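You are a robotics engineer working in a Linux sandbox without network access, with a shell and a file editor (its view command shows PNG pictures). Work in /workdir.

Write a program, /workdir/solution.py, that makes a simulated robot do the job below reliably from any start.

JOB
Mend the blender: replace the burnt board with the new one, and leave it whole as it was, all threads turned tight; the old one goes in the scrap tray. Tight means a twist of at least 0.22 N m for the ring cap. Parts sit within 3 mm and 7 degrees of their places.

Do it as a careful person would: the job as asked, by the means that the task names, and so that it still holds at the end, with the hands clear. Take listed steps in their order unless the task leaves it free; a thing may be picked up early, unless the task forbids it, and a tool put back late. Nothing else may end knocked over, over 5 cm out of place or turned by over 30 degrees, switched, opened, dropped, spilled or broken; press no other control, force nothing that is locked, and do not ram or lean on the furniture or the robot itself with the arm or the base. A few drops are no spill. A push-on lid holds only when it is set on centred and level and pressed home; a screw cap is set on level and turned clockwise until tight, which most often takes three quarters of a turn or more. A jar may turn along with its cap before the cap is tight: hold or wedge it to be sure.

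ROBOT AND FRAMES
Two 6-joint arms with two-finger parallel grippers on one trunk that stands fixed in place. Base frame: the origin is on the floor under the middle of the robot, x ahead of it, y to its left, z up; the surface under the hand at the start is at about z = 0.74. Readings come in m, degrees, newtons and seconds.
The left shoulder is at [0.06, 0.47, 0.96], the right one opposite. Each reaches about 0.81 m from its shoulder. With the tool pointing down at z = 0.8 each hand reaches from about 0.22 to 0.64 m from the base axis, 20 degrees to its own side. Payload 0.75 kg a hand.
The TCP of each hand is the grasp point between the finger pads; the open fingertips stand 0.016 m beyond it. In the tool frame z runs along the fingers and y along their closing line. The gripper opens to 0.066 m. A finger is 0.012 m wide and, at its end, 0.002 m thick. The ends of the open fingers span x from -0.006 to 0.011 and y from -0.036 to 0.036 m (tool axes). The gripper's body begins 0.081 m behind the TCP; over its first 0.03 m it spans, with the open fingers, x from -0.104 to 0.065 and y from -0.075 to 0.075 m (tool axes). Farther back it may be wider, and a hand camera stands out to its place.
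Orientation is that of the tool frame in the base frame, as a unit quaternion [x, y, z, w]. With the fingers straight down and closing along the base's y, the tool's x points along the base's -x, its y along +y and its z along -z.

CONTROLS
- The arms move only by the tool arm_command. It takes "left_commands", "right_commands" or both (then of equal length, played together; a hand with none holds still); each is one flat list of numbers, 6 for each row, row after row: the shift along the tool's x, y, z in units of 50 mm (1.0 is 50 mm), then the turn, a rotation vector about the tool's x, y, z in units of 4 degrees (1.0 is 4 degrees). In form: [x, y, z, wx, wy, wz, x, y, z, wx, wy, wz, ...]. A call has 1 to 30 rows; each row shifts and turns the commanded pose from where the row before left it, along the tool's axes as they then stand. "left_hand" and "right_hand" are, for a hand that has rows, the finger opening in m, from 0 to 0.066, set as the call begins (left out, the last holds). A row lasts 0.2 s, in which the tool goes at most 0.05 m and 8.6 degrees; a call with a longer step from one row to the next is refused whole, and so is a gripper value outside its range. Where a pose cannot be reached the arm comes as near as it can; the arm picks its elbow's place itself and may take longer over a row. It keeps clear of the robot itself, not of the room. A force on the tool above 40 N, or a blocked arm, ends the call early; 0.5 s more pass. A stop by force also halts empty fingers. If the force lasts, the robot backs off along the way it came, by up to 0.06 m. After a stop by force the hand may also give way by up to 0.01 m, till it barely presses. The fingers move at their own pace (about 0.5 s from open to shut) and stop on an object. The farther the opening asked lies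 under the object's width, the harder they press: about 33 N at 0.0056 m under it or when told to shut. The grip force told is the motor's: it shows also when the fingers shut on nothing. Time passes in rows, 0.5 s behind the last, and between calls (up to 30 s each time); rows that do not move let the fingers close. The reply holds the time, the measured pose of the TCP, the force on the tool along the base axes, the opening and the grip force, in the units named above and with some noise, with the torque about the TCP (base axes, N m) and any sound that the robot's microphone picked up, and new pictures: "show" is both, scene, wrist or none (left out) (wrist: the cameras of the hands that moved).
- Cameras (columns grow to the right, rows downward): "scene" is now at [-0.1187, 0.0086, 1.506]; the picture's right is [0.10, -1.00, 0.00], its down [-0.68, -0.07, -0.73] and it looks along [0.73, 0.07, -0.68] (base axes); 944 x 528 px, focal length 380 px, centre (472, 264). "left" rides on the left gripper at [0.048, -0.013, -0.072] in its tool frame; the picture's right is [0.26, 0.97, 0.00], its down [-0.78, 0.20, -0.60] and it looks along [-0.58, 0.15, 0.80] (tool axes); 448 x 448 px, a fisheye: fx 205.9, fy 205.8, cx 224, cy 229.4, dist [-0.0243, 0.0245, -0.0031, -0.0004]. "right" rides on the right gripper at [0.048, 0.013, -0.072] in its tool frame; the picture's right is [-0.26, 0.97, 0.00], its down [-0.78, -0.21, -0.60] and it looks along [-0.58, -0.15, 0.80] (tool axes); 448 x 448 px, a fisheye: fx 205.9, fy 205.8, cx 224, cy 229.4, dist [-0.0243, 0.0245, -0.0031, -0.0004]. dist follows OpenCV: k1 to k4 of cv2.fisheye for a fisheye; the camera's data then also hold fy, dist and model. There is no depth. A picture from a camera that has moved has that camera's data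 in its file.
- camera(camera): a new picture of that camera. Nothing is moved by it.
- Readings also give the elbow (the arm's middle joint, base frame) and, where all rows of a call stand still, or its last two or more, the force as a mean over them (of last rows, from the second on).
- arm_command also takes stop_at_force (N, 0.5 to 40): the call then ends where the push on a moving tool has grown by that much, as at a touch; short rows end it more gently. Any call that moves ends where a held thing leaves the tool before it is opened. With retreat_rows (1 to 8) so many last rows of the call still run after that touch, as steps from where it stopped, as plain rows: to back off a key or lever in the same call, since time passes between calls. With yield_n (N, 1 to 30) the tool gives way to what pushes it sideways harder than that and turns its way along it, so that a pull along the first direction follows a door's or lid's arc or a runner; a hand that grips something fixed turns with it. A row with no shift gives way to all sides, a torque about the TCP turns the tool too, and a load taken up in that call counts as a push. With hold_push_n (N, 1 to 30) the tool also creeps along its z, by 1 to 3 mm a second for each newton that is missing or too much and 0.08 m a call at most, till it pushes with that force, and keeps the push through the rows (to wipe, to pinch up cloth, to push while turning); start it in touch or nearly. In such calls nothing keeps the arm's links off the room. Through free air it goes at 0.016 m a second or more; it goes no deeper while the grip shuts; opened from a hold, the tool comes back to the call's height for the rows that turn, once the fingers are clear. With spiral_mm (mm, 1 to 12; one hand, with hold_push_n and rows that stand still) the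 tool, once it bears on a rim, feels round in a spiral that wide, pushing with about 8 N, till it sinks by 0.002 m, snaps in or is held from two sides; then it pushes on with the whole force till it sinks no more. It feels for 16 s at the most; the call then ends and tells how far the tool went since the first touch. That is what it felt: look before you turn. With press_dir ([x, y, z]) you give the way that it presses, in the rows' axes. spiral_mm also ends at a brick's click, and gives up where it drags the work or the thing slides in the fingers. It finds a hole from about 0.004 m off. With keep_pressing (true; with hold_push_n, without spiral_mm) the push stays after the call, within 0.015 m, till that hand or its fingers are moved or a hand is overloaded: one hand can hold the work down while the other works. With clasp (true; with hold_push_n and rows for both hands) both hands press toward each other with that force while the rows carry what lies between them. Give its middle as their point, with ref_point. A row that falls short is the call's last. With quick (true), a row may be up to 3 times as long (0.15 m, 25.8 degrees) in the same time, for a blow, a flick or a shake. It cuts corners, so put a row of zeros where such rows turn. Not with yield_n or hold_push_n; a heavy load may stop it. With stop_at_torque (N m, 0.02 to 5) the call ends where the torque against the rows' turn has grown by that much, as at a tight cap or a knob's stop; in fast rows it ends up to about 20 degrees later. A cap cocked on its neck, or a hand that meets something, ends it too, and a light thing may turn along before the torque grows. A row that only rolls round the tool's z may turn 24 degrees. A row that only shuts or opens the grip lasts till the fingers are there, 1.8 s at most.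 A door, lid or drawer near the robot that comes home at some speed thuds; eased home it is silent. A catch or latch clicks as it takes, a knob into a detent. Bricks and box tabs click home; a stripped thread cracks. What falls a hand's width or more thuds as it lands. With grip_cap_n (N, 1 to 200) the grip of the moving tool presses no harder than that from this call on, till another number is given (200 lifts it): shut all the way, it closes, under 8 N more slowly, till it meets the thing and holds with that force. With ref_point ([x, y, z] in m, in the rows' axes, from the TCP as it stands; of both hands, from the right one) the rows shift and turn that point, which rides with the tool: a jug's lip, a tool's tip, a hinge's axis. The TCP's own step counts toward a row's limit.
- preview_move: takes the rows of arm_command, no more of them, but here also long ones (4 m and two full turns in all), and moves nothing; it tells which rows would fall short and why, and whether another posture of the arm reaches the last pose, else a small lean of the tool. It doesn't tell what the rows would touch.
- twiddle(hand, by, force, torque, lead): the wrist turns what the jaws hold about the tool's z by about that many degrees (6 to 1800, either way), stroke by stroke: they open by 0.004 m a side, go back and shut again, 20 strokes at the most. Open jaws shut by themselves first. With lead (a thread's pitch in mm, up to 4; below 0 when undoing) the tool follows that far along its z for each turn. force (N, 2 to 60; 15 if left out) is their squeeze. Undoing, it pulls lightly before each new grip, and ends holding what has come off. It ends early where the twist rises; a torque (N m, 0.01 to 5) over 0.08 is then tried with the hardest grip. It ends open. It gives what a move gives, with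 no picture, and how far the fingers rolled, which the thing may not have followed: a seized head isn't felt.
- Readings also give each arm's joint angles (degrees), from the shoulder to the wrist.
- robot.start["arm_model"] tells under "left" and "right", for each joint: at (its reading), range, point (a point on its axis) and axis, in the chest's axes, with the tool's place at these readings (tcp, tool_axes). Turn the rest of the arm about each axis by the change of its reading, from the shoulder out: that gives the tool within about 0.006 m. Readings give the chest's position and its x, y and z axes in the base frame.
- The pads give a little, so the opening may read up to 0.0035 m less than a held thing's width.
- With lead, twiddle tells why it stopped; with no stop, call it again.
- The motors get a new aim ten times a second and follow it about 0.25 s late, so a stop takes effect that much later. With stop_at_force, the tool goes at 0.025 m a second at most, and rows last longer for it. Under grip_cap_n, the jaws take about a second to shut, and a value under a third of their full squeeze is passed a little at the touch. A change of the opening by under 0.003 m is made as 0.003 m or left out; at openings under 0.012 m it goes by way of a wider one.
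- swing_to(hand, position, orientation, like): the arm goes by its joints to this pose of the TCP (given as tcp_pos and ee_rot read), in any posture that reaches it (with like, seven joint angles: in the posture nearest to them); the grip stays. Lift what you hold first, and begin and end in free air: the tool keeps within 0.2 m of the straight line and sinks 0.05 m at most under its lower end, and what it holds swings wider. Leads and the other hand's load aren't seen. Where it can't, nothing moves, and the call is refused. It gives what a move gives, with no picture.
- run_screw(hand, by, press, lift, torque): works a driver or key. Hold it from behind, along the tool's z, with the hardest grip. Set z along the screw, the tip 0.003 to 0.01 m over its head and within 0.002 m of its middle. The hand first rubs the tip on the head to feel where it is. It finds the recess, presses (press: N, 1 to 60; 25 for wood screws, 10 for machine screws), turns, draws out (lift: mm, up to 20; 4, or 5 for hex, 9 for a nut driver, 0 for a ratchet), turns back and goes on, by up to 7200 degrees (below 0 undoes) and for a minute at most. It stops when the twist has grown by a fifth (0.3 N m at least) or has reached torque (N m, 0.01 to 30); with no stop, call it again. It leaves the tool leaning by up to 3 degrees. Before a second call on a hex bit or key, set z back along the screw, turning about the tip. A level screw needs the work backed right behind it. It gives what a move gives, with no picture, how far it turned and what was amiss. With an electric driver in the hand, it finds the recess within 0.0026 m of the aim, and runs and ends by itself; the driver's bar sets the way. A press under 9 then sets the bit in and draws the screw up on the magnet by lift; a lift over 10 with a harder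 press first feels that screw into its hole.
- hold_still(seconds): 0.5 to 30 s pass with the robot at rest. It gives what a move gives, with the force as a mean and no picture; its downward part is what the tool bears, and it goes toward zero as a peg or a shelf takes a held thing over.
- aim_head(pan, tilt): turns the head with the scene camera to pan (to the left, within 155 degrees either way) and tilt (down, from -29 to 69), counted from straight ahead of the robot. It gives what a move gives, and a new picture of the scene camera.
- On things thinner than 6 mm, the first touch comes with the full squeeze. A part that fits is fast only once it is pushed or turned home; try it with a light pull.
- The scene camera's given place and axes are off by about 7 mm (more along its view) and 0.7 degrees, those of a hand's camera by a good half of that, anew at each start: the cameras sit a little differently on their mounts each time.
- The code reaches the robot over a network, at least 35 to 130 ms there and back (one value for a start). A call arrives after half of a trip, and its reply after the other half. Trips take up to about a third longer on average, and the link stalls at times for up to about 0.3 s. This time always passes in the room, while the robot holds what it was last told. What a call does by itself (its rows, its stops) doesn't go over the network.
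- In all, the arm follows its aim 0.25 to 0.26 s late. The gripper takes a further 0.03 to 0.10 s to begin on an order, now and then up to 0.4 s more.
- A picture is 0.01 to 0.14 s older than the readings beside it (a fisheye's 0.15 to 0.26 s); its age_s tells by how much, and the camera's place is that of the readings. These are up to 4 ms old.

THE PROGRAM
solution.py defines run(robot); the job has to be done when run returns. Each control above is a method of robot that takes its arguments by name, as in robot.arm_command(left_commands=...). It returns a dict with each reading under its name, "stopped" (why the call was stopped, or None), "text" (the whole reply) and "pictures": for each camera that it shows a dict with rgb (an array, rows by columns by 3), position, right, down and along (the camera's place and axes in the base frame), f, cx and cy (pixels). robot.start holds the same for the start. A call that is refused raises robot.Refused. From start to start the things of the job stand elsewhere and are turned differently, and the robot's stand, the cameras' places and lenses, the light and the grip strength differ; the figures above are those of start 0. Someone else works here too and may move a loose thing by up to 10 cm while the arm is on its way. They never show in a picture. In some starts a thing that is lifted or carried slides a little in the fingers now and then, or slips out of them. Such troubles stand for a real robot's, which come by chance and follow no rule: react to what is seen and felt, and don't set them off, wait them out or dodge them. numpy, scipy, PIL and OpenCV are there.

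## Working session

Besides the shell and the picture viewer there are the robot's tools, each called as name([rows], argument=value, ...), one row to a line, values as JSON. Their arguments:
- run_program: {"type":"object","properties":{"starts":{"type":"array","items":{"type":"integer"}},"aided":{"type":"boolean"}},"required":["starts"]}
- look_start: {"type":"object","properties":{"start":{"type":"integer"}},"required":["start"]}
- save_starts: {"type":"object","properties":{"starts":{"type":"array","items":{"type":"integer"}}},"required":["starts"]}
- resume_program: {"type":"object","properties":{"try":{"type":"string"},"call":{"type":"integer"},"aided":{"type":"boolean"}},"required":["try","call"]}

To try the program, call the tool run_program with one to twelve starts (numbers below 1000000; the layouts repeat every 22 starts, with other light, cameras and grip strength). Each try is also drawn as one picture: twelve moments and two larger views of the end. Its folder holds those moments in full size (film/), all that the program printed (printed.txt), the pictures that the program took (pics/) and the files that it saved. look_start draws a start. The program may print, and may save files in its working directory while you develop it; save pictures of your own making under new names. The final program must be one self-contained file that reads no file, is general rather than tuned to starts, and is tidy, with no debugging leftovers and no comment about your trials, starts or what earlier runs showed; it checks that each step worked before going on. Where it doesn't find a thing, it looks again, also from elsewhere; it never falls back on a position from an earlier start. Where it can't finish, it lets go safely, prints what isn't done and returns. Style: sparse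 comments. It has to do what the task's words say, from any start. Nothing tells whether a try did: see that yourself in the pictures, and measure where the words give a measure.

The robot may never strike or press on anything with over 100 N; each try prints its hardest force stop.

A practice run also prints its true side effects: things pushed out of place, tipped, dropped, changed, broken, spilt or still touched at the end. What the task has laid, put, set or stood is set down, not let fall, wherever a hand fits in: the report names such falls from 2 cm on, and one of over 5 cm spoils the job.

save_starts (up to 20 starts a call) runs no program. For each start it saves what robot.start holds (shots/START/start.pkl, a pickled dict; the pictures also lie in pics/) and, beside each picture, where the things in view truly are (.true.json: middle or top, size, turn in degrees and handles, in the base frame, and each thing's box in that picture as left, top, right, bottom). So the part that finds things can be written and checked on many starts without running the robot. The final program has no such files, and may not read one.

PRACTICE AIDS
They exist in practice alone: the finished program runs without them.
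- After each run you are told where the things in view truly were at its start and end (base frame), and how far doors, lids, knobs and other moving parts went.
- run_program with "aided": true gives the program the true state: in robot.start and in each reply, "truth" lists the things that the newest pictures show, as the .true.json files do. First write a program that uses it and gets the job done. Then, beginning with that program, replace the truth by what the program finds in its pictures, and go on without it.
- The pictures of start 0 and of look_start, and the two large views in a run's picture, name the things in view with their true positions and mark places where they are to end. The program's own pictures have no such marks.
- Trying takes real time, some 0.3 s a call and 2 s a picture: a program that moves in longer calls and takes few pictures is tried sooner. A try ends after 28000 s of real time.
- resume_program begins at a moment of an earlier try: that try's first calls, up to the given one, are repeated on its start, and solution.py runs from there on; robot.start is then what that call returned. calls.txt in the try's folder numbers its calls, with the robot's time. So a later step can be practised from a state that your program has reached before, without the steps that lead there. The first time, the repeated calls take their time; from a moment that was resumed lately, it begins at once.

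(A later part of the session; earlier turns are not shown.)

View /tmp/m0.png

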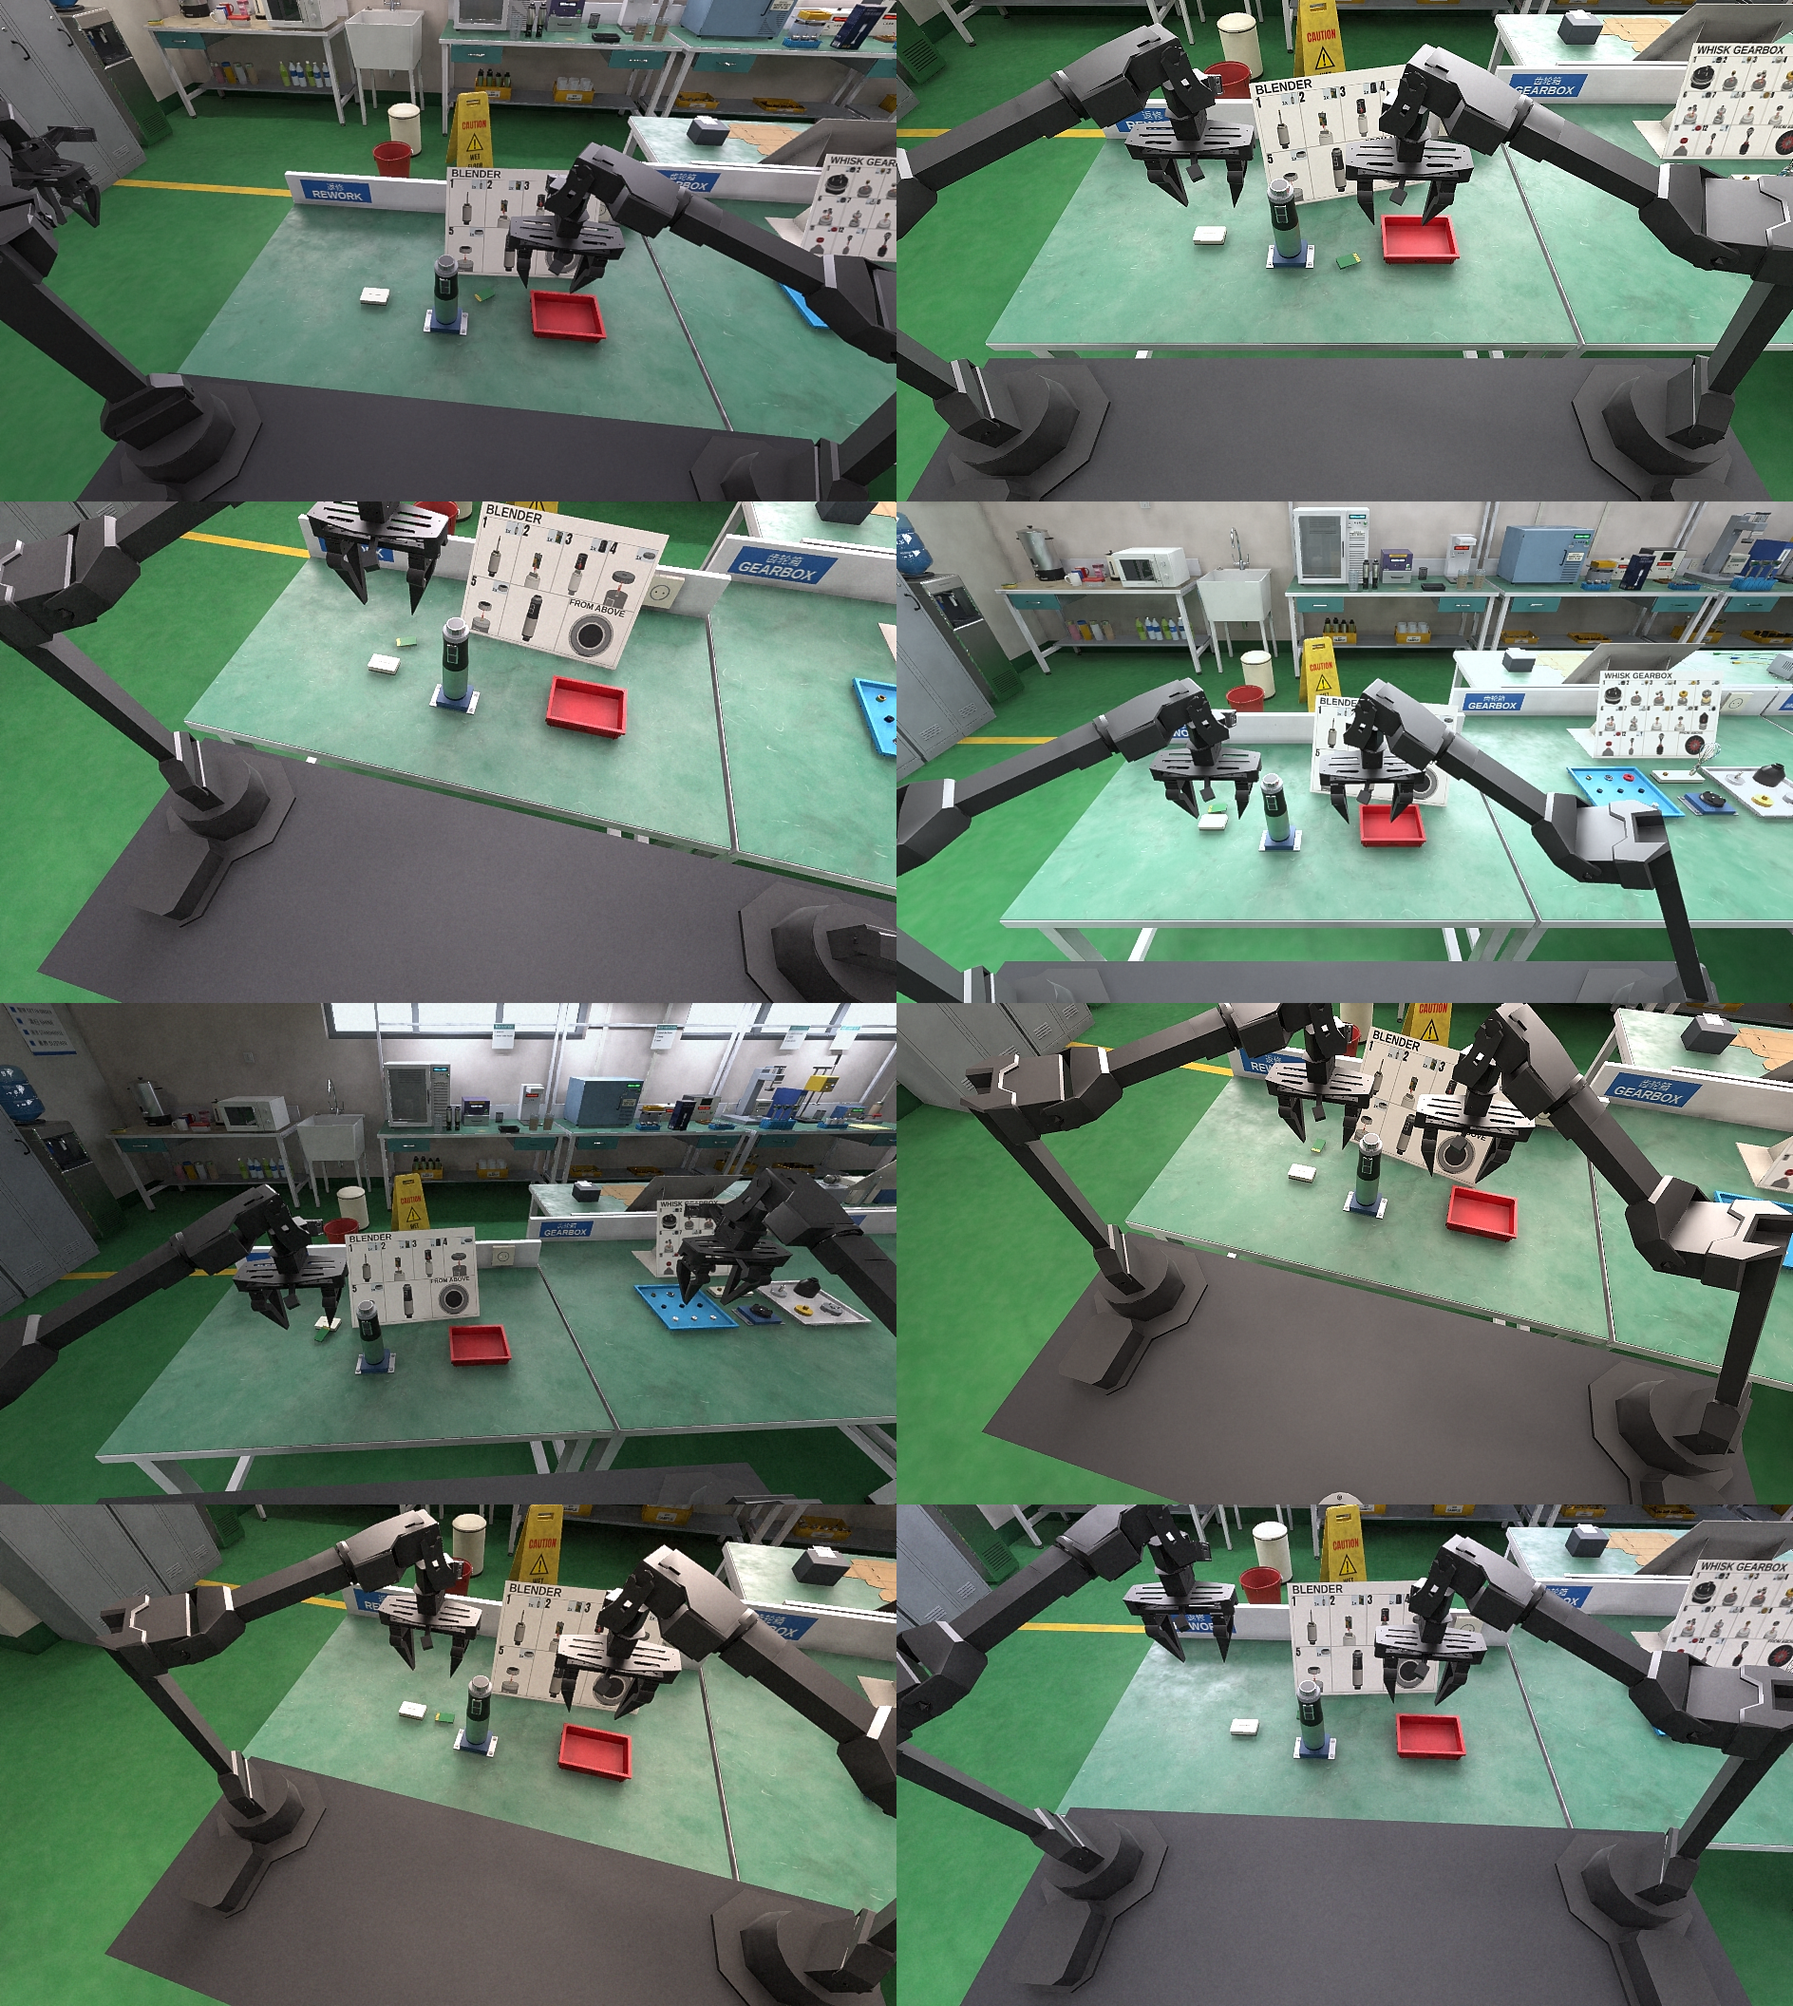

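```bash
mkdir -p /workdir/dev; cd /workdir; cat > solution.py <<'EOF'
import numpy as np, os, sys, json
from scipy.spatial.transform import Rotation as Rot

DOWN = np.array([[-1.,0,0],[0,1,0],[0,0,-1]])
def R_of(r, h): return Rot.from_quat(r[h+'_ee_rot']).as_matrix()
def run(robot):
    print(os.getcwd(), os.listdir('.'), [m for m in dir(robot) if not m.startswith('_')])
    print(robot.start.get('truth'))
    r = robot.swing_to(hand='right', position=[0.3,-0.45,1.1], orientation=[0,1,0,0])
    print(r['text'])
    r = robot.swing_to(hand='left', position=[0.3,0.5,1.1], orientation=[0,1,0,0])
    print(r['text'])
    r = robot.aim_head(pan=0, tilt=42)
    print(r['text'], r.keys())
    R = Rot.from_euler('y', -25, degrees=True).as_matrix() @ DOWN
    for p in ([0.50,-0.10,0.98],[0.56,-0.12,0.93],[0.56,-0.05,0.93],[0.58,-0.15,0.9]):
        try:
            r = robot.swing_to(hand='right', position=p, orientation=list(Rot.from_matrix(R).as_quat()))
            print(r['text'])
            r = robot.camera(camera='right')
            print(r['text'], r.keys())
        except robot.Refused as e:
            print('refused', e)
    r = robot.swing_to(hand='right', position=[0.3,-0.3,1.0], orientation=[0,1,0,0])
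    print(r['text'])
    for i in range(3):
        r = robot.arm_command(right_commands=[0]*6*3)
        print(r['right_tcp_pos'], r['right_ee_rot'], r['right_wrist_force'], r['t'])
    for i in range(10):
        r = robot.arm_command(right_commands=[0,0,0.02,0,0,0]+[0]*6*2)
        print(r['right_tcp_pos'], r['right_ee_rot'], r['right_wrist_force'], r['t'])
    for i in range(10):
        r = robot.arm_command(right_commands=[0,0,-0.02,0,0,0]+[0]*6*2)
        print(r['right_tcp_pos'], r['right_ee_rot'], r['right_wrist_force'], r['t'])
    for i in range(10):
        r = robot.arm_command(right_commands=[0.02,0,0,0,0,0]+[0]*6*2)
        print(r['right_tcp_pos'], r['right_ee_rot'], r['right_wrist_force'], r['t'])
    for i in range(10):
        r = robot.arm_command(right_commands=[-0.02,0,0,0,0,0]+[0]*6*2)
        print(r['right_tcp_pos'], r['right_ee_rot'], r['right_wrist_force'], r['t'])
    print(r['text'])
    print(robot.preview_move(right_commands=[0,0,20,0,0,0]))
EOF
```

```text
(no output)
```

run_program(starts=[0], aided=true)

```text
start 0: the program ran to its end; ended at 64 s after 55 calls; force stops 0; side effects: none; picture: runs/003_start0/film.png
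truly, at the start (base frame, m): new board middle [0.519, -0.025, 0.744], turned 36.0 degrees; handle shell middle [0.42, 0.07, 0.903], turned -90.0 degrees; ring cap middle [0.42, 0.07, 0.947], turned -90.0 degrees; top knob middle [0.42, 0.07, 0.96], turned -90.0 degrees; scrap tray top [0.46, -0.23, 0.744], turned -90.0 degrees; blender body middle [0.42, 0.07, 0.854], turned -90.0 degrees; scrap tray middle [0.46, -0.23, 0.757], turned -90.0 degrees
truly, at the end (base frame, m): new board middle [0.519, -0.025, 0.744], turned 36.0 degrees; handle shell middle [0.42, 0.07, 0.903], turned -90.0 degrees; ring cap middle [0.42, 0.07, 0.947], turned -90.0 degrees; top knob middle [0.42, 0.07, 0.96], turned -90.0 degrees; scrap tray top [0.46, -0.23, 0.744], turned -90.0 degrees; scrap tray middle [0.46, -0.23, 0.757], turned -90.0 degrees; blender body middle [0.42, 0.07, 0.854], turned -90.0 degrees
005, -0.008] [-3.7, -2.3, -3.6] 59.7
[0.2946, -0.3018, 0.9946] [-0.001, 1.0, -0.005, -0.007] [-4.9, -2.5, -3.7] 60.9
[0.2952, -0.3021, 0.9948] [-0.001, 1.0, -0.005, -0.007] [-5.8, -3.6, -2.7] 62.1
[0.2968, -0.3019, 0.996] [-0.001, 1.0, -0.003, -0.005] [-7.9, -5.0, -3.7] 63.4
t: 63.4
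left_tcp_pos: [0.3006, 0.5001, 1.0959]
left_ee_rot: [-0.001, 1.0, 0.0, -0.008]
left_wrist_force: [1.5, -0.3, 0.3]
left_mean force: [1.38, 0.31, -0.1]
left_wrist_torque: [-0.01, -0.01, 0.02]
left_grip_width: 0.0661
left_grip_force: 0.0
left_joint angles: [-7.1, -21.1, 0.0, 104.5, -0.1, 97.5, -7.0]
left_elbow: [0.008, 0.4639, 1.2611]
right_tcp_pos: [0.2968, -0.3019, 0.996]
right_ee_rot: [-0.001, 1.0, -0.003, -0.005]
right_wrist_force: [-7.9, -5.0, -3.7]
right_mean force: [-6.82, -3.89, -3.56]
right_wrist_torque: [-0.01, -0.04, 0.03]
right_grip_width: 0.0661
right_grip_force: 0.0
right_joint angles: [35.4, -11.0, 0.0, 114.5, 0.0, 77.3, 35.3]
right_elbow: [0.0611, -0.469, 1.2661]
right joints allow a turn about the tool's z of: [140.0, -210.0]
chest position: [-0.0002, -0.0001, 0.9599]
chest axes: [[1.0, 0.0, 0.0], [0.0, 1.0, 0.0], [0.0, 0.0, 1.0]]
head pan, tilt: [0.1, 42.0]
{'stopped': None, 'text': 'right hand would fall short: row 1 (row 1: joint 2 at its end (1 is at the shoulder); short by 0.509 m and 0.0 degrees; no clear posture reaches the last pose from here)', 'right hand would fall short': 'row 1 (row 1: joint 2 at its end (1 is at the shoulder); short by 0.509 m and 0.0 degrees; no clear posture reaches the last pose from here)', 'truth': [{'name': 'new board', 'centre': [0.519, -0.025, 0.744], 'size': [0.03, 0.01, 0.052], 'yaw': 36.0, 'tilt': 86, 'foot_top_z': [0.737, 0.751]}, {'name': 'handle shell', 'centre': [0.42, 0.07, 0.903], 'size': [0.056, 0.055, 0.075], 'yaw': -90.0, 'tilt': 0, 'foot_top_z': [0.866, 0.941]}, {'name': 'ring cap', 'centre': [0.42, 0.07, 0.947], 'size': [0.05, 0.05, 0.012], 'yaw': -90.0, 'tilt': 0, 'foot_top_z': [0.941, 0.953]}, {'name': 'top knob', 'centre': [0.42, 0.07, 0.96], 'size': [0.038, 0.038, 0.013], 'yaw': -90.0, 'tilt': 0, 'foot_top_z':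 [0.954, 0.967]}, {'name': 'scrap tray', 'top': [0.46, -0.23, 0.744], 'size': [0.15, 0.11], 'yaw': -90.0}, {'name': 'scrap tray', 'centre': [0.46, -0.23, 0.757], 'size': [0.16, 0.12, 0.035], 'yaw': -90.0, 'tilt': 0, 'foot_top_z': [0.74, 0.775]}, {'name': 'blender body', 'centre': [0.42, 0.07, 0.854], 'size': [0.057, 0.057, 0.217], 'yaw': -90.0, 'tilt': 0, 'foot_top_z': [0.746, 0.963]}], 'pictures': {}}
```

```bash
cd /workdir/runs/003_start0; ls . pics film; cat calls.txt | head -20; grep -v "^left\|^chest\|^head\|elbow\|torque\|grip" printed.txt | cut -c1-400 | head -130
```

```text
.:
calls.txt
film
film.png
pics
printed.txt
solution.py

film:
00_0s.png
01_5s.png
02_11s.png
03_17s.png
04_23s.png
05_29s.png
06_35s.png
07_41s.png
08_47s.png
09_54s.png
10_60s.png
11_64s.png

pics:
000_left.json
000_left.png
000_right.json
000_right.png
000_scene.json
000_scene.png
003_scene.json
003_scene.png
005_right.json
005_right.png
007_right.json
007_right.png
010_right.json
010_right.png
1 1.9 s swing_to
2 3.4 s swing_to
3 4.6 s aim_head
4 6.5 s swing_to
5 6.6 s camera
6 7.6 s swing_to
7 7.7 s camera
8 8.8 s swing_to
9 8.9 s camera
10 10.8 s swing_to
11 12.0 s arm_command
12 13.2 s arm_command
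13 14.5 s arm_command
14 15.7 s arm_command
15 16.9 s arm_command
16 18.1 s arm_command
17 19.4 s arm_command
18 20.6 s arm_command
19 21.8 s arm_command
20 23.0 s arm_command
/workdir/runs/003_start0 ['.link', 'solution.py', 'printed.txt', 'pics'] ['Refused', 'start']
[{'name': 'new board', 'centre': [0.519, -0.025, 0.744], 'size': [0.03, 0.01, 0.052], 'yaw': 36.0, 'tilt': 86, 'foot_top_z': [0.737, 0.751]}, {'name': 'handle shell', 'centre': [0.42, 0.07, 0.903], 'size': [0.056, 0.055, 0.075], 'yaw': -90.0, 'tilt': 0, 'foot_top_z': [0.866, 0.941]}, {'name': 'ring cap', 'centre': [0.42, 0.07, 0.947], 'size': [0.05, 0.05, 0.012], 'yaw': -90.0, 'tilt': 0, 'foot_top
t: 1.9
right_tcp_pos: [0.3027, -0.4485, 1.0954]
right_ee_rot: [0.0, 1.0, -0.001, -0.012]
right_wrist_force: [7.9, 1.5, 5.7]
right_joint angles: [5.0, -20.5, 0.0, 104.2, 0.1, 97.8, 5.0]
t: 3.4
right_tcp_pos: [0.302, -0.4494, 1.0948]
right_ee_rot: [0.0, 1.0, 0.0, -0.013]
right_wrist_force: [7.2, 1.9, 5.1]
right_joint angles: [4.8, -20.6, 0.0, 104.3, 0.1, 97.8, 4.8]
t: 4.6
right_tcp_pos: [0.3019, -0.4494, 1.0947]
right_ee_rot: [0.001, 1.0, -0.001, -0.013]
right_wrist_force: [6.2, 0.9, 3.9]
right_joint angles: [4.8, -20.6, 0.0, 104.4, 0.1, 97.8, 4.8]
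t: 6.5
right_tcp_pos: [0.4973, -0.1039, 0.9709]
right_ee_rot: [-0.001, 0.979, -0.01, 0.204]
right_wrist_force: [-10.3, -10.3, -2.0]
right_joint angles: [46.0, 33.5, 0.0, 60.9, -18.6, 70.6, 49.9]
taken dict_keys(['stopped', 'text', 'taken', 'truth', 'pictures'])
t: 7.6
right_tcp_pos: [0.5554, -0.1222, 0.9204]
right_ee_rot: [0.0, 0.979, -0.011, 0.205]
right_wrist_force: [-12.4, -9.8, -0.2]
right_joint angles: [40.3, 42.6, 0.0, 54.4, -17.5, 66.4, 45.0]
taken dict_keys(['stopped', 'text', 'taken', 'truth', 'pictures'])
refused it found no way there; nothing moved
t: 8.8
right_tcp_pos: [0.5788, -0.15, 0.8953]
right_ee_rot: [0.001, 0.978, -0.004, 0.211]
right_wrist_force: [3.9, 3.2, 3.6]
right_joint angles: [36.4, 43.2, 0.0, 58.5, -16.9, 59.8, 42.6]
taken dict_keys(['stopped', 'text', 'taken', 'truth', 'pictures'])
t: 10.8
right_tcp_pos: [0.3027, -0.2976, 0.9928]
right_ee_rot: [-0.002, 1.0, -0.006, -0.007]
right_wrist_force: [7.4, 5.3, 1.1]
right_joint angles: [35.4, -9.2, 0.0, 113.4, -0.1, 77.0, 35.2]
[0.301, -0.2986, 0.9921] [-0.002, 1.0, -0.007, -0.01] [6.4, 4.6, 0.1] 12.0
[0.3008, -0.2988, 0.9921] [-0.001, 1.0, -0.007, -0.01] [6.0, 3.6, -0.3] 13.2
[0.3007, -0.2989, 0.992] [-0.001, 1.0, -0.007, -0.01] [5.7, 4.7, -0.6] 14.5
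[0.3004, -0.2994, 0.9916] [-0.001, 1.0, -0.008, -0.01] [6.9, 5.1, 1.2] 15.7
[0.3003, -0.2995, 0.9915] [-0.001, 1.0, -0.008, -0.01] [5.0, 3.5, 1.1] 16.9
[0.3003, -0.2995, 0.9913] [-0.001, 1.0, -0.008, -0.01] [5.7, 4.8, 1.5] 18.1
[0.3001, -0.2994, 0.9904] [-0.001, 1.0, -0.007, -0.01] [6.5, 4.5, 1.9] 19.4
[0.3002, -0.2996, 0.9892] [-0.001, 1.0, -0.007, -0.009] [5.7, 3.6, 3.4] 20.6
[0.3, -0.2998, 0.989] [-0.001, 1.0, -0.007, -0.009] [4.6, 3.6, 2.9] 21.8
[0.2999, -0.2997, 0.9881] [-0.001, 1.0, -0.006, -0.009] [5.1, 2.9, 3.0] 23.0
[0.3003, -0.2994, 0.9879] [-0.001, 1.0, -0.005, -0.007] [4.2, 3.4, 3.0] 24.2
[0.3002, -0.2996, 0.9876] [-0.001, 1.0, -0.005, -0.008] [5.5, 3.0, 3.7] 25.5
[0.3, -0.3, 0.9864] [-0.001, 1.0, -0.005, -0.007] [4.1, 3.5, 3.8] 26.7
[0.2998, -0.3001, 0.9862] [-0.001, 1.0, -0.005, -0.007] [4.7, 2.8, 1.7] 27.9
[0.2997, -0.3002, 0.9861] [-0.001, 1.0, -0.005, -0.008] [3.3, 2.2, -0.1] 29.1
[0.2996, -0.3003, 0.986] [-0.001, 1.0, -0.005, -0.008] [2.5, 2.9, -0.3] 30.4
[0.2995, -0.3004, 0.9861] [-0.001, 1.0, -0.005, -0.008] [1.1, 1.7, -2.9] 31.6
[0.299, -0.3007, 0.9864] [-0.001, 1.0, -0.007, -0.01] [0.6, 0.9, -3.2] 32.8
[0.2985, -0.3011, 0.9867] [-0.001, 1.0, -0.008, -0.011] [-0.6, 0.3, -4.4] 34.0
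[0.2981, -0.3015, 0.9869] [-0.001, 1.0, -0.009, -0.012] [-0.6, 0.3, -5.2] 35.2
[0.2985, -0.3011, 0.989] [-0.001, 1.0, -0.008, -0.011] [-2.9, -2.0, -5.1] 36.5
[0.2984, -0.3011, 0.9895] [-0.001, 1.0, -0.009, -0.012] [-1.0, -1.4, -4.8] 37.7
[0.2984, -0.3011, 0.9903] [-0.001, 1.0, -0.009, -0.012] [-1.0, -0.8, -6.3] 38.9
[0.2985, -0.301, 0.9906] [-0.001, 1.0, -0.009, -0.011] [1.9, 0.8, -4.4] 40.1
[0.2984, -0.3011, 0.9909] [-0.001, 1.0, -0.009, -0.012] [2.8, 1.5, -2.6] 41.4
[0.2979, -0.3007, 0.9911] [-0.001, 1.0, -0.008, -0.011] [5.2, 2.8, -1.2] 42.6
[0.2976, -0.3002, 0.9914] [-0.001, 1.0, -0.008, -0.011] [5.4, 2.7, -0.3] 43.8
[0.2966, -0.2994, 0.992] [-0.001, 1.0, -0.008, -0.011] [5.4, 4.7, 0.4] 45.0
[0.296, -0.2995, 0.9923] [-0.001, 1.0, -0.007, -0.01] [7.7, 3.5, 1.7] 46.3
[0.2953, -0.2994, 0.9923] [-0.001, 1.0, -0.007, -0.011] [8.1, 5.8, 1.1] 47.5
[0.2948, -0.2994, 0.9925] [-0.001, 1.0, -0.007, -0.01] [8.5, 5.4, 2.1] 48.7
[0.2932, -0.2996, 0.9925] [-0.001, 1.0, -0.007, -0.01] [6.8, 4.7, 1.9] 49.9
[0.2921, -0.2992, 0.9935] [-0.001, 1.0, -0.006, -0.009] [7.5, 4.0, 1.1] 51.1
[0.2919, -0.2993, 0.9935] [-0.001, 1.0, -0.006, -0.009] [5.7, 4.1, -0.3] 52.4
[0.2918, -0.2994, 0.9935] [-0.001, 1.0, -0.006, -0.009] [2.6, 3.5, -0.3] 53.6
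[0.2918, -0.2995, 0.9936] [-0.001, 1.0, -0.006, -0.009] [1.1, 1.8, -1.4] 54.8
[0.2926, -0.3005, 0.9935] [-0.001, 1.0, -0.006, -0.009] [-0.7, 0.6, -1.1] 56.0
[0.2927, -0.3005, 0.9937] [-0.001, 1.0, -0.006, -0.009] [0.1, -0.1, -1.2] 57.3
[0.2935, -0.3012, 0.9938] [-0.001, 1.0, -0.006, -0.008] [-3.1, -0.6, -2.7] 58.5
[0.2938, -0.3011, 0.9941] [-0.001, 1.0, -0.005, -0.008] [-3.7, -2.3, -3.6] 59.7
[0.2946, -0.3018, 0.9946] [-0.001, 1.0, -0.005, -0.007] [-4.9, -2.5, -3.7] 60.9
[0.2952, -0.3021, 0.9948] [-0.001, 1.0, -0.005, -0.007] [-5.8, -3.6, -2.7] 62.1
[0.2968, -0.3019, 0.996] [-0.001, 1.0, -0.003, -0.005] [-7.9, -5.0, -3.7] 63.4
t: 63.4
right_tcp_pos: [0.2968, -0.3019, 0.996]
right_ee_rot: [-0.001, 1.0, -0.003, -0.005]
right_wrist_force: [-7.9, -5.0, -3.7]
right_mean force: [-6.82, -3.89, -3.56]
right_joint angles: [35.4, -11.0, 0.0, 114.5, 0.0, 77.3, 35.3]
right joints allow a turn about the tool's z of: [140.0, -210.0]
{'stopped': None, 'text': 'right hand would fall short: row 1 (row 1: joint 2 at its end (1 is at the shoulder); short by 0.509 m and 0.0 degrees; no clear posture reaches the last pose from here)', 'right hand would fall short': 'row 1 (row 1: joint 2 at its end (1 is at the shoulder); short by 0.509 m and 0.0 degrees; no clear posture reaches the last pose from here)', 'truth': [{'name': 'new bo
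```

```bash
cd /workdir/runs/003_start0; python3 -c "
from PIL import Image
W=Image.new('RGB',(896*2,896))
for i,n in enumerate(['007','010']):
    W.paste(Image.open(f'pics/{n}_right.png').rotate(180).resize((896,896),Image.BICUBIC),(i*896,0))
W.save('/tmp/a.png')
Image.open('pics/003_scene.png').crop((380,150,700,400)).resize((1280,1000),Image.BICUBIC).save('/tmp/b.png')
"
```

```text
(no output)
```

View /tmp/a.png

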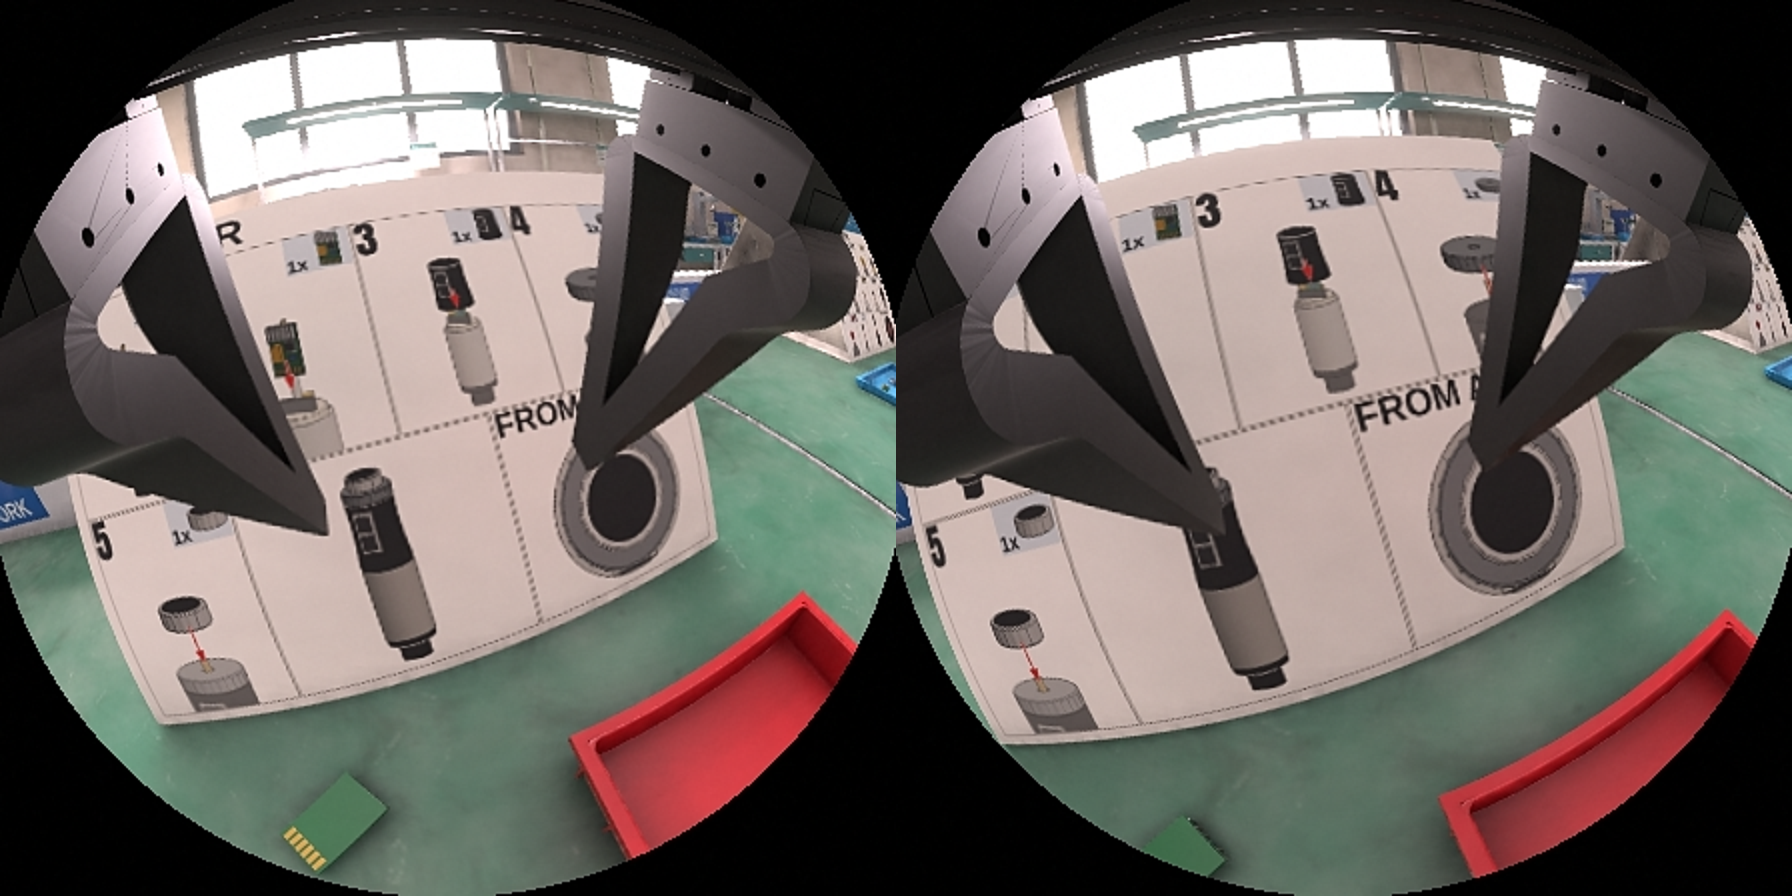

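View /tmp/b.png

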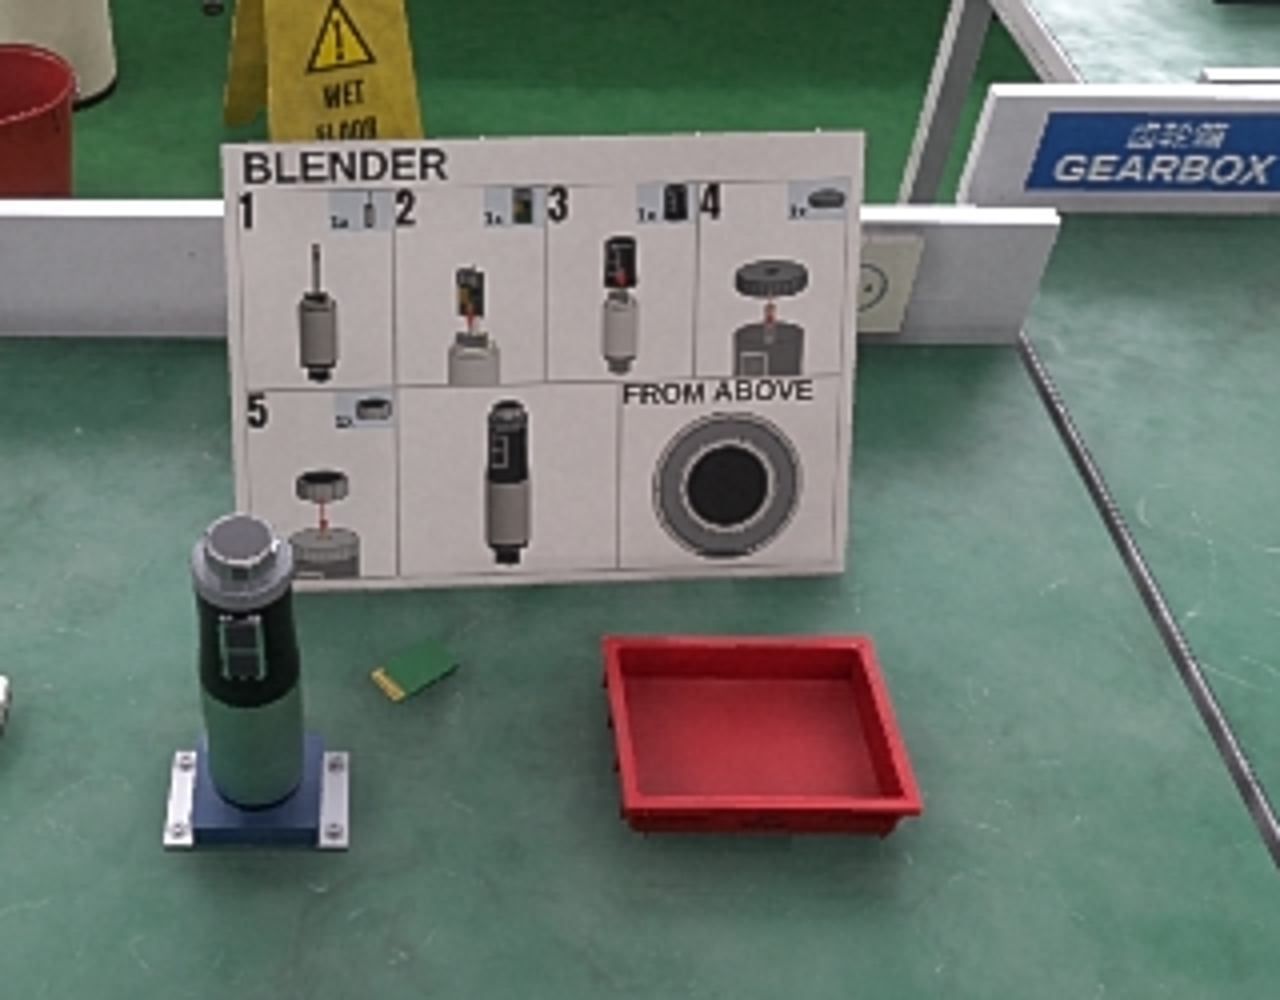

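View /workdir/runs/003_start0/film.png

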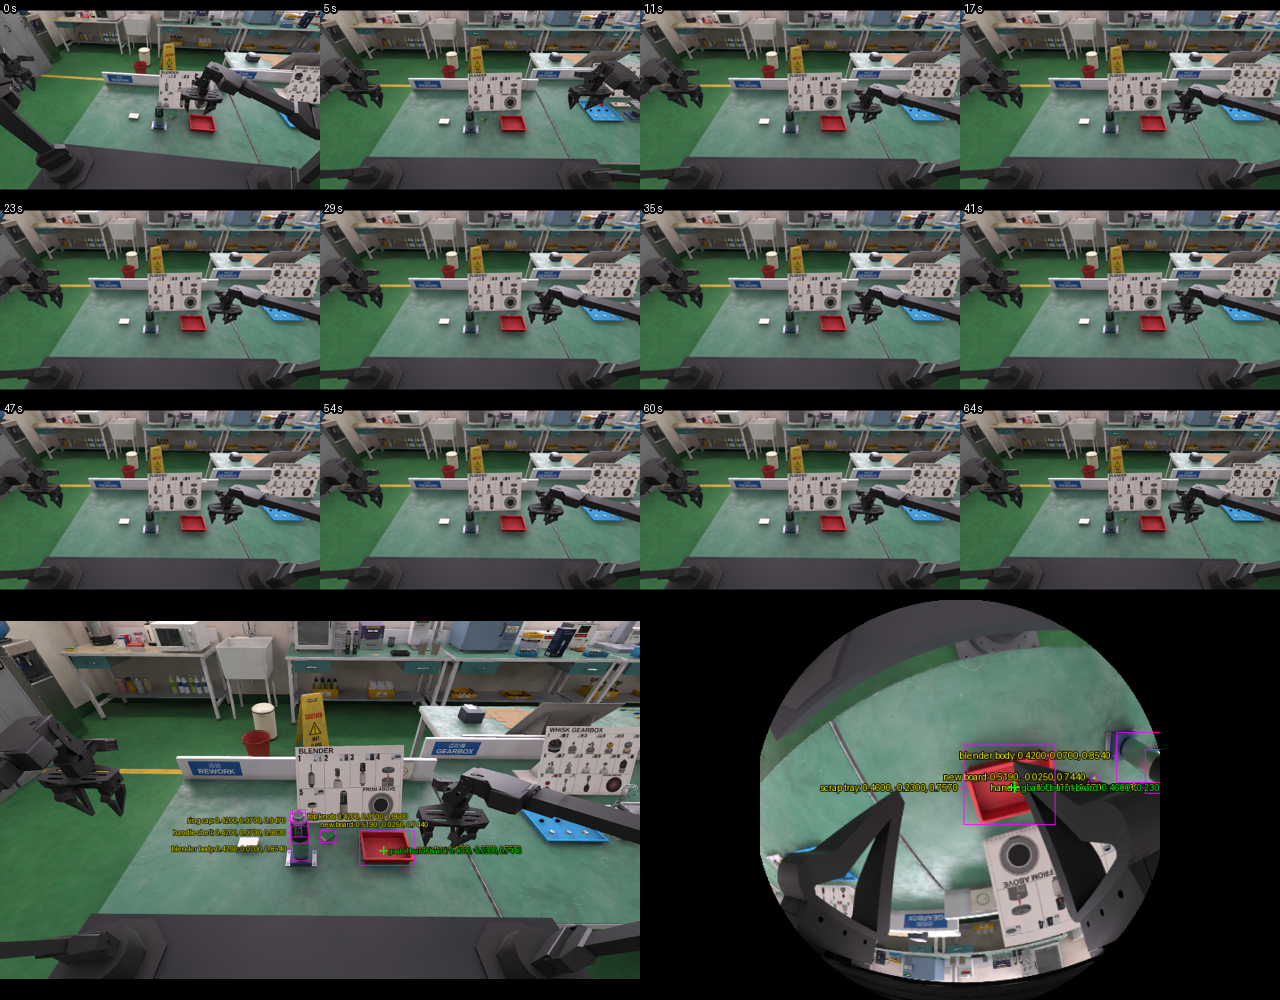

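```bash
cd /workdir
cat > dev/lib0.py <<'EOF'
import numpy as np, json, pickle
from scipy.spatial.transform import Rotation as Rot
np.set_printoptions(precision=4, suppress=True, linewidth=200)
DOWN = np.array([[-1.,0,0],[0,1,0],[0,0,-1]])
def rot(ax, deg): return Rot.from_euler(ax, deg, degrees=True).as_matrix()
def rv(R): return Rot.from_matrix(R).as_rotvec()
def mat(v): return Rot.from_rotvec(v).as_matrix()
class Dev:
    def __init__(s, robot):
        s.robot=robot; s.r=dict(robot.start); s.n=0; s.log=[]
    def up(s, r):
        s.r.update(r); return r
    def pose(s,h): return np.array(s.r[h+'_tcp_pos']), Rot.from_quat(s.r[h+'_ee_rot']).as_matrix()
    def swing(s,h,p,R,**k):
        return s.up(s.robot.swing_to(hand=h,position=[float(x) for x in p],orientation=[float(x) for x in Rot.from_matrix(R).as_quat()],**k))
    def rows(s,h,rows,grip=None,**k):
        k[h+'_commands']=[float(x) for x in np.ravel(rows)]
        if grip is not None: k[h+'_hand']=float(grip)
        return s.up(s.robot.arm_command(**k))
    def rel(s,h,d,w=(0,0,0),step=0.02,astep=6,still=1,**k):
        p,R=s.pose(h); d=np.array(d,float); w=np.array(w,float)
        n=int(max(1,np.ceil(np.linalg.norm(d)/step),np.ceil(np.degrees(np.linalg.norm(w))/astep)))
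        n=min(n,30-still); rows=[]
        for i in range(n):
            Ri=mat(w*i/n)@R
            rows.append(np.r_[Ri.T@d/n/0.05, np.degrees(Ri.T@w/n)/4])
        rows+= [np.zeros(6)]*still
        return s.rows(h,rows,**k)
    def goto(s,h,p,R,it=2,**k):
        for i in range(it):
            q,Q=s.pose(h)
            r=s.rel(h,np.array(p)-q,rv(R@Q.T),**k)
            if r['stopped']: break
        return r
    def grip(s,h,w,**k): return s.rows(h,np.zeros((3,6)),grip=w,**k)
    def pic(s,c,tag=''):
        r=s.robot.camera(camera=c); s.r['truth']=r.get('truth')
        d=dict(pic=r['pictures'][c],cam=c,tag=tag,truth=r.get('truth'),read={k:v for k,v in s.r.items() if k not in('pictures','text','truth')})
        pickle.dump(d,open(f'p{s.n:03d}_{c}_{tag}.pkl','wb')); s.n+=1
        return r['pictures'][c]
    def truth(s,name):
        for t in s.r.get('truth') or []:
            if t['name']==name and 'centre' in t: return t
    def say(s,tag,h='left',names=()):
        p,R=s.pose(h); r=s.r
        print(tag,'t',r['t'],'p',p,'rv',np.round(np.degrees(rv(R@DOWN.T)),1),'F',r[h+'_wrist_force'],'T',r[h+'_wrist_torque'],'g',r[h+'_grip_width'],r[h+'_grip_force'],'stop',r['stopped'])
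        for l in r['text'].split('\n'):
            if not l.startswith(('left_','right_','chest','head pan','t:','left joints','right joints')): print('     |',l)
        for n in names:
            t=s.truth(n)
            if t: print('     ',n,t['centre'],t['yaw'],t['tilt'],t['foot_top_z'])
EOF
cat > solution.py <<'EOF'
import sys; sys.path.insert(0,'/workdir/dev')
from lib0 import *
def run(robot):
    D=Dev(robot)
    B=np.array(D.truth('top knob')['centre']); B[2]=0
    D.swing('right',[0.3,-0.4,1.1],DOWN)
    D.swing('left',B+[0,0,1.08],DOWN)
    robot.aim_head(pan=8,tilt=48)
    for z in (1.08,1.03,1.0):
        D.goto('left',B+[0,0,z],DOWN); D.say('z'); D.pic('left',f'z{z}')
    for a in (60,-60,-120):
        D.goto('left',B+[0,0,1.0],rot('z',a)@DOWN); D.say('a'); D.pic('left',f'a{a}')
    D.goto('left',B+[0,0,1.0],DOWN)
    D.goto('left',B+[-0.06,0,1.0],DOWN); D.pic('left','back')
    D.goto('left',B+[0,0.2,1.0],DOWN); D.pic('left','side')
    D.goto('left',B+[0.06,0.2,0.80],DOWN); D.say('blk'); D.pic('left','block')
    D.goto('left',B+[0.03,0.2,0.785],DOWN); D.say('blk'); D.pic('left','block')
    for g in (0.04,0.02,0.0):
        D.grip('left',g); D.say('g'); D.pic('left',f'g{g}')
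    D.grip('left',0.066)
    D.goto('left',B+[0,0.2,1.05],DOWN)
    N=np.array([0.519,-0.025,0])
    D.goto('right',N+[0,-0.05,1.0],DOWN)
    D.goto('right',N+[0,-0.02,0.8],DOWN); D.say('nb','right'); D.pic('right','nb')
    D.goto('right',N+[-0.02,-0.02,0.775],DOWN); D.say('nb','right'); D.pic('right','nb')
    D.pic('scene')
EOF
cat > dev/mont.py <<'EOF'
import sys,glob,pickle,cv2,numpy as np
# usage: mont.py out cols scale files...
out,cols,sc=sys.argv[1],int(sys.argv[2]),float(sys.argv[3]); ims=[]
for f in sys.argv[4:]:
    im=pickle.load(open(f,'rb'))['pic']['rgb'][...,::-1].copy() if f.endswith('pkl') else cv2.imread(f)
    if im.shape[1]!=448: im=cv2.resize(im,(448,int(448*im.shape[0]/im.shape[1])),interpolation=cv2.INTER_AREA); im=np.pad(im,((0,448-im.shape[0]),(0,0),(0,0)))
    im=cv2.resize(im,None,fx=sc,fy=sc,interpolation=cv2.INTER_CUBIC)
    cv2.putText(im,f.split('/')[-1][:-4],(2,14),0,0.5,(0,255,255),1); ims.append(im)
while len(ims)%cols: ims.append(ims[0]*0)
cv2.imwrite(out,np.vstack([np.hstack(ims[i:i+cols]) for i in range(0,len(ims),cols)]))
EOF
```

```text
(no output)
```

run_program(starts=[0], aided=true)

```text
start 0: the program crashed; ended at 2 s after 2 calls; force stops 0; side effects: none; picture: runs/004_start0/film.png
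truly, at the start (base frame, m): new board middle [0.519, -0.025, 0.744], turned 36.0 degrees; handle shell middle [0.42, 0.07, 0.903], turned -90.0 degrees; ring cap middle [0.42, 0.07, 0.947], turned -90.0 degrees; top knob middle [0.42, 0.07, 0.96], turned -90.0 degrees; scrap tray top [0.46, -0.23, 0.744], turned -90.0 degrees; blender body middle [0.42, 0.07, 0.854], turned -90.0 degrees; scrap tray middle [0.46, -0.23, 0.757], turned -90.0 degrees
truly, at the end (base frame, m): new board middle [0.519, -0.025, 0.744], turned 36.0 degrees; handle shell middle [0.42, 0.07, 0.903], turned -90.0 degrees; ring cap middle [0.42, 0.07, 0.947], turned -90.0 degrees; top knob middle [0.42, 0.07, 0.96], turned -90.0 degrees; scrap tray top [0.46, -0.23, 0.744], turned -90.0 degrees; scrap tray middle [0.46, -0.23, 0.757], turned -90.0 degrees
Traceback (most recent call last):
  File "solution.py", line 7, in run
    D.swing('left',B+[0,0,1.08],DOWN)
    ~~~~~~~^^^^^^^^^^^^^^^^^^^^^^^^^^
  File "/workdir/dev/lib0.py", line 15, in swing
    return s.up(s.robot.swing_to(hand=h,position=[float(x) for x in p],orientation=[float(x) for x in Rot.from_matrix(R).as_quat()],**k))
                ~~~~~~~~~~~~~~~~^^^^^^^^^^^^^^^^^^^^^^^^^^^^^^^^^^^^^^^^^^^^^^^^^^^^^^^^^^^^^^^^^^^^^^^^^^^^^^^^^^^^^^^^^^^^^^^^^^^^^^^^
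Refused: it found no way there; nothing moved
```

```bash
cd /workdir; python3 - <<'EOF'
import pickle,numpy as np
from scipy.spatial.transform import Rotation as Rot
np.set_printoptions(precision=4,suppress=True,linewidth=200)
def fk(m,q):
    R=np.eye(3);t=np.zeros(3);pts=[];axs=[]
    for i in range(7):
        a=np.array(m['axis'][i]);p=np.array(m['point'][i])
        pts.append(R@p+t);axs.append(R@a)
        if np.linalg.norm(a)<.5: continue
        Q=Rot.from_rotvec(a/np.linalg.norm(a)*np.radians(q[i]-m['at'][i])).as_matrix()
        t=R@(p-Q@p)+t;R=R@Q
    return R@np.array(m['tcp'])+t,R@np.array(m['tool_axes']).T,np.array(pts),np.array(axs)
for s in (0,1,5):
  d=pickle.load(open(f'shots/{s}/start.pkl','rb'))
  for h in('left','right'):
    p,R,pts,ax=fk(d['arm_model'][h],np.zeros(7));print(s,h,p);
    if s==0: print(R);print(np.c_[pts,ax])
EOF
sed -i "s/N=np.array(\[0.519,-0.025,0\])/N=np.array([0.364,-0.015,0])/" solution.py
```

```text
0 left [0.1195 0.47   0.7997]
[[ 1.      0.0009 -0.0008]
 [-0.0009  1.      0.    ]
 [ 0.0007 -0.0001  1.    ]]
[[ 0.06    0.47   -0.0481  0.      0.     -1.    ]
 [ 0.06    0.47    0.     -0.      1.      0.    ]
 [ 0.06    0.47    0.      0.      0.      0.    ]
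 [ 0.1196  0.47    0.3    -0.      1.      0.    ]
 [ 0.1196  0.47    0.5    -0.0002  0.0001 -1.    ]
 [ 0.1196  0.47    0.6     0.0001  1.      0.    ]
 [ 0.1196  0.4699  0.7047 -0.     -0.     -1.    ]]
0 right [ 0.1195 -0.47    0.7997]
[[ 1.     -0.0008 -0.0007]
 [ 0.0008  1.      0.0001]
 [ 0.0007 -0.0001  1.    ]]
[[ 0.06   -0.47   -0.048   0.      0.      1.    ]
 [ 0.06   -0.47    0.     -0.      1.      0.    ]
 [ 0.06   -0.47    0.      0.      0.      0.    ]
 [ 0.1196 -0.47    0.3    -0.      1.     -0.    ]
 [ 0.1196 -0.47    0.4999  0.     -0.      1.    ]
 [ 0.1196 -0.47    0.5999  0.      1.     -0.    ]
 [ 0.1196 -0.47    0.7046  0.0001  0.0001  1.    ]]
1 left [0.1193 0.47   0.7997]
1 right [ 0.1195 -0.47    0.7997]
5 left [0.1195 0.47   0.7997]
5 right [ 0.1195 -0.47    0.7998]
```

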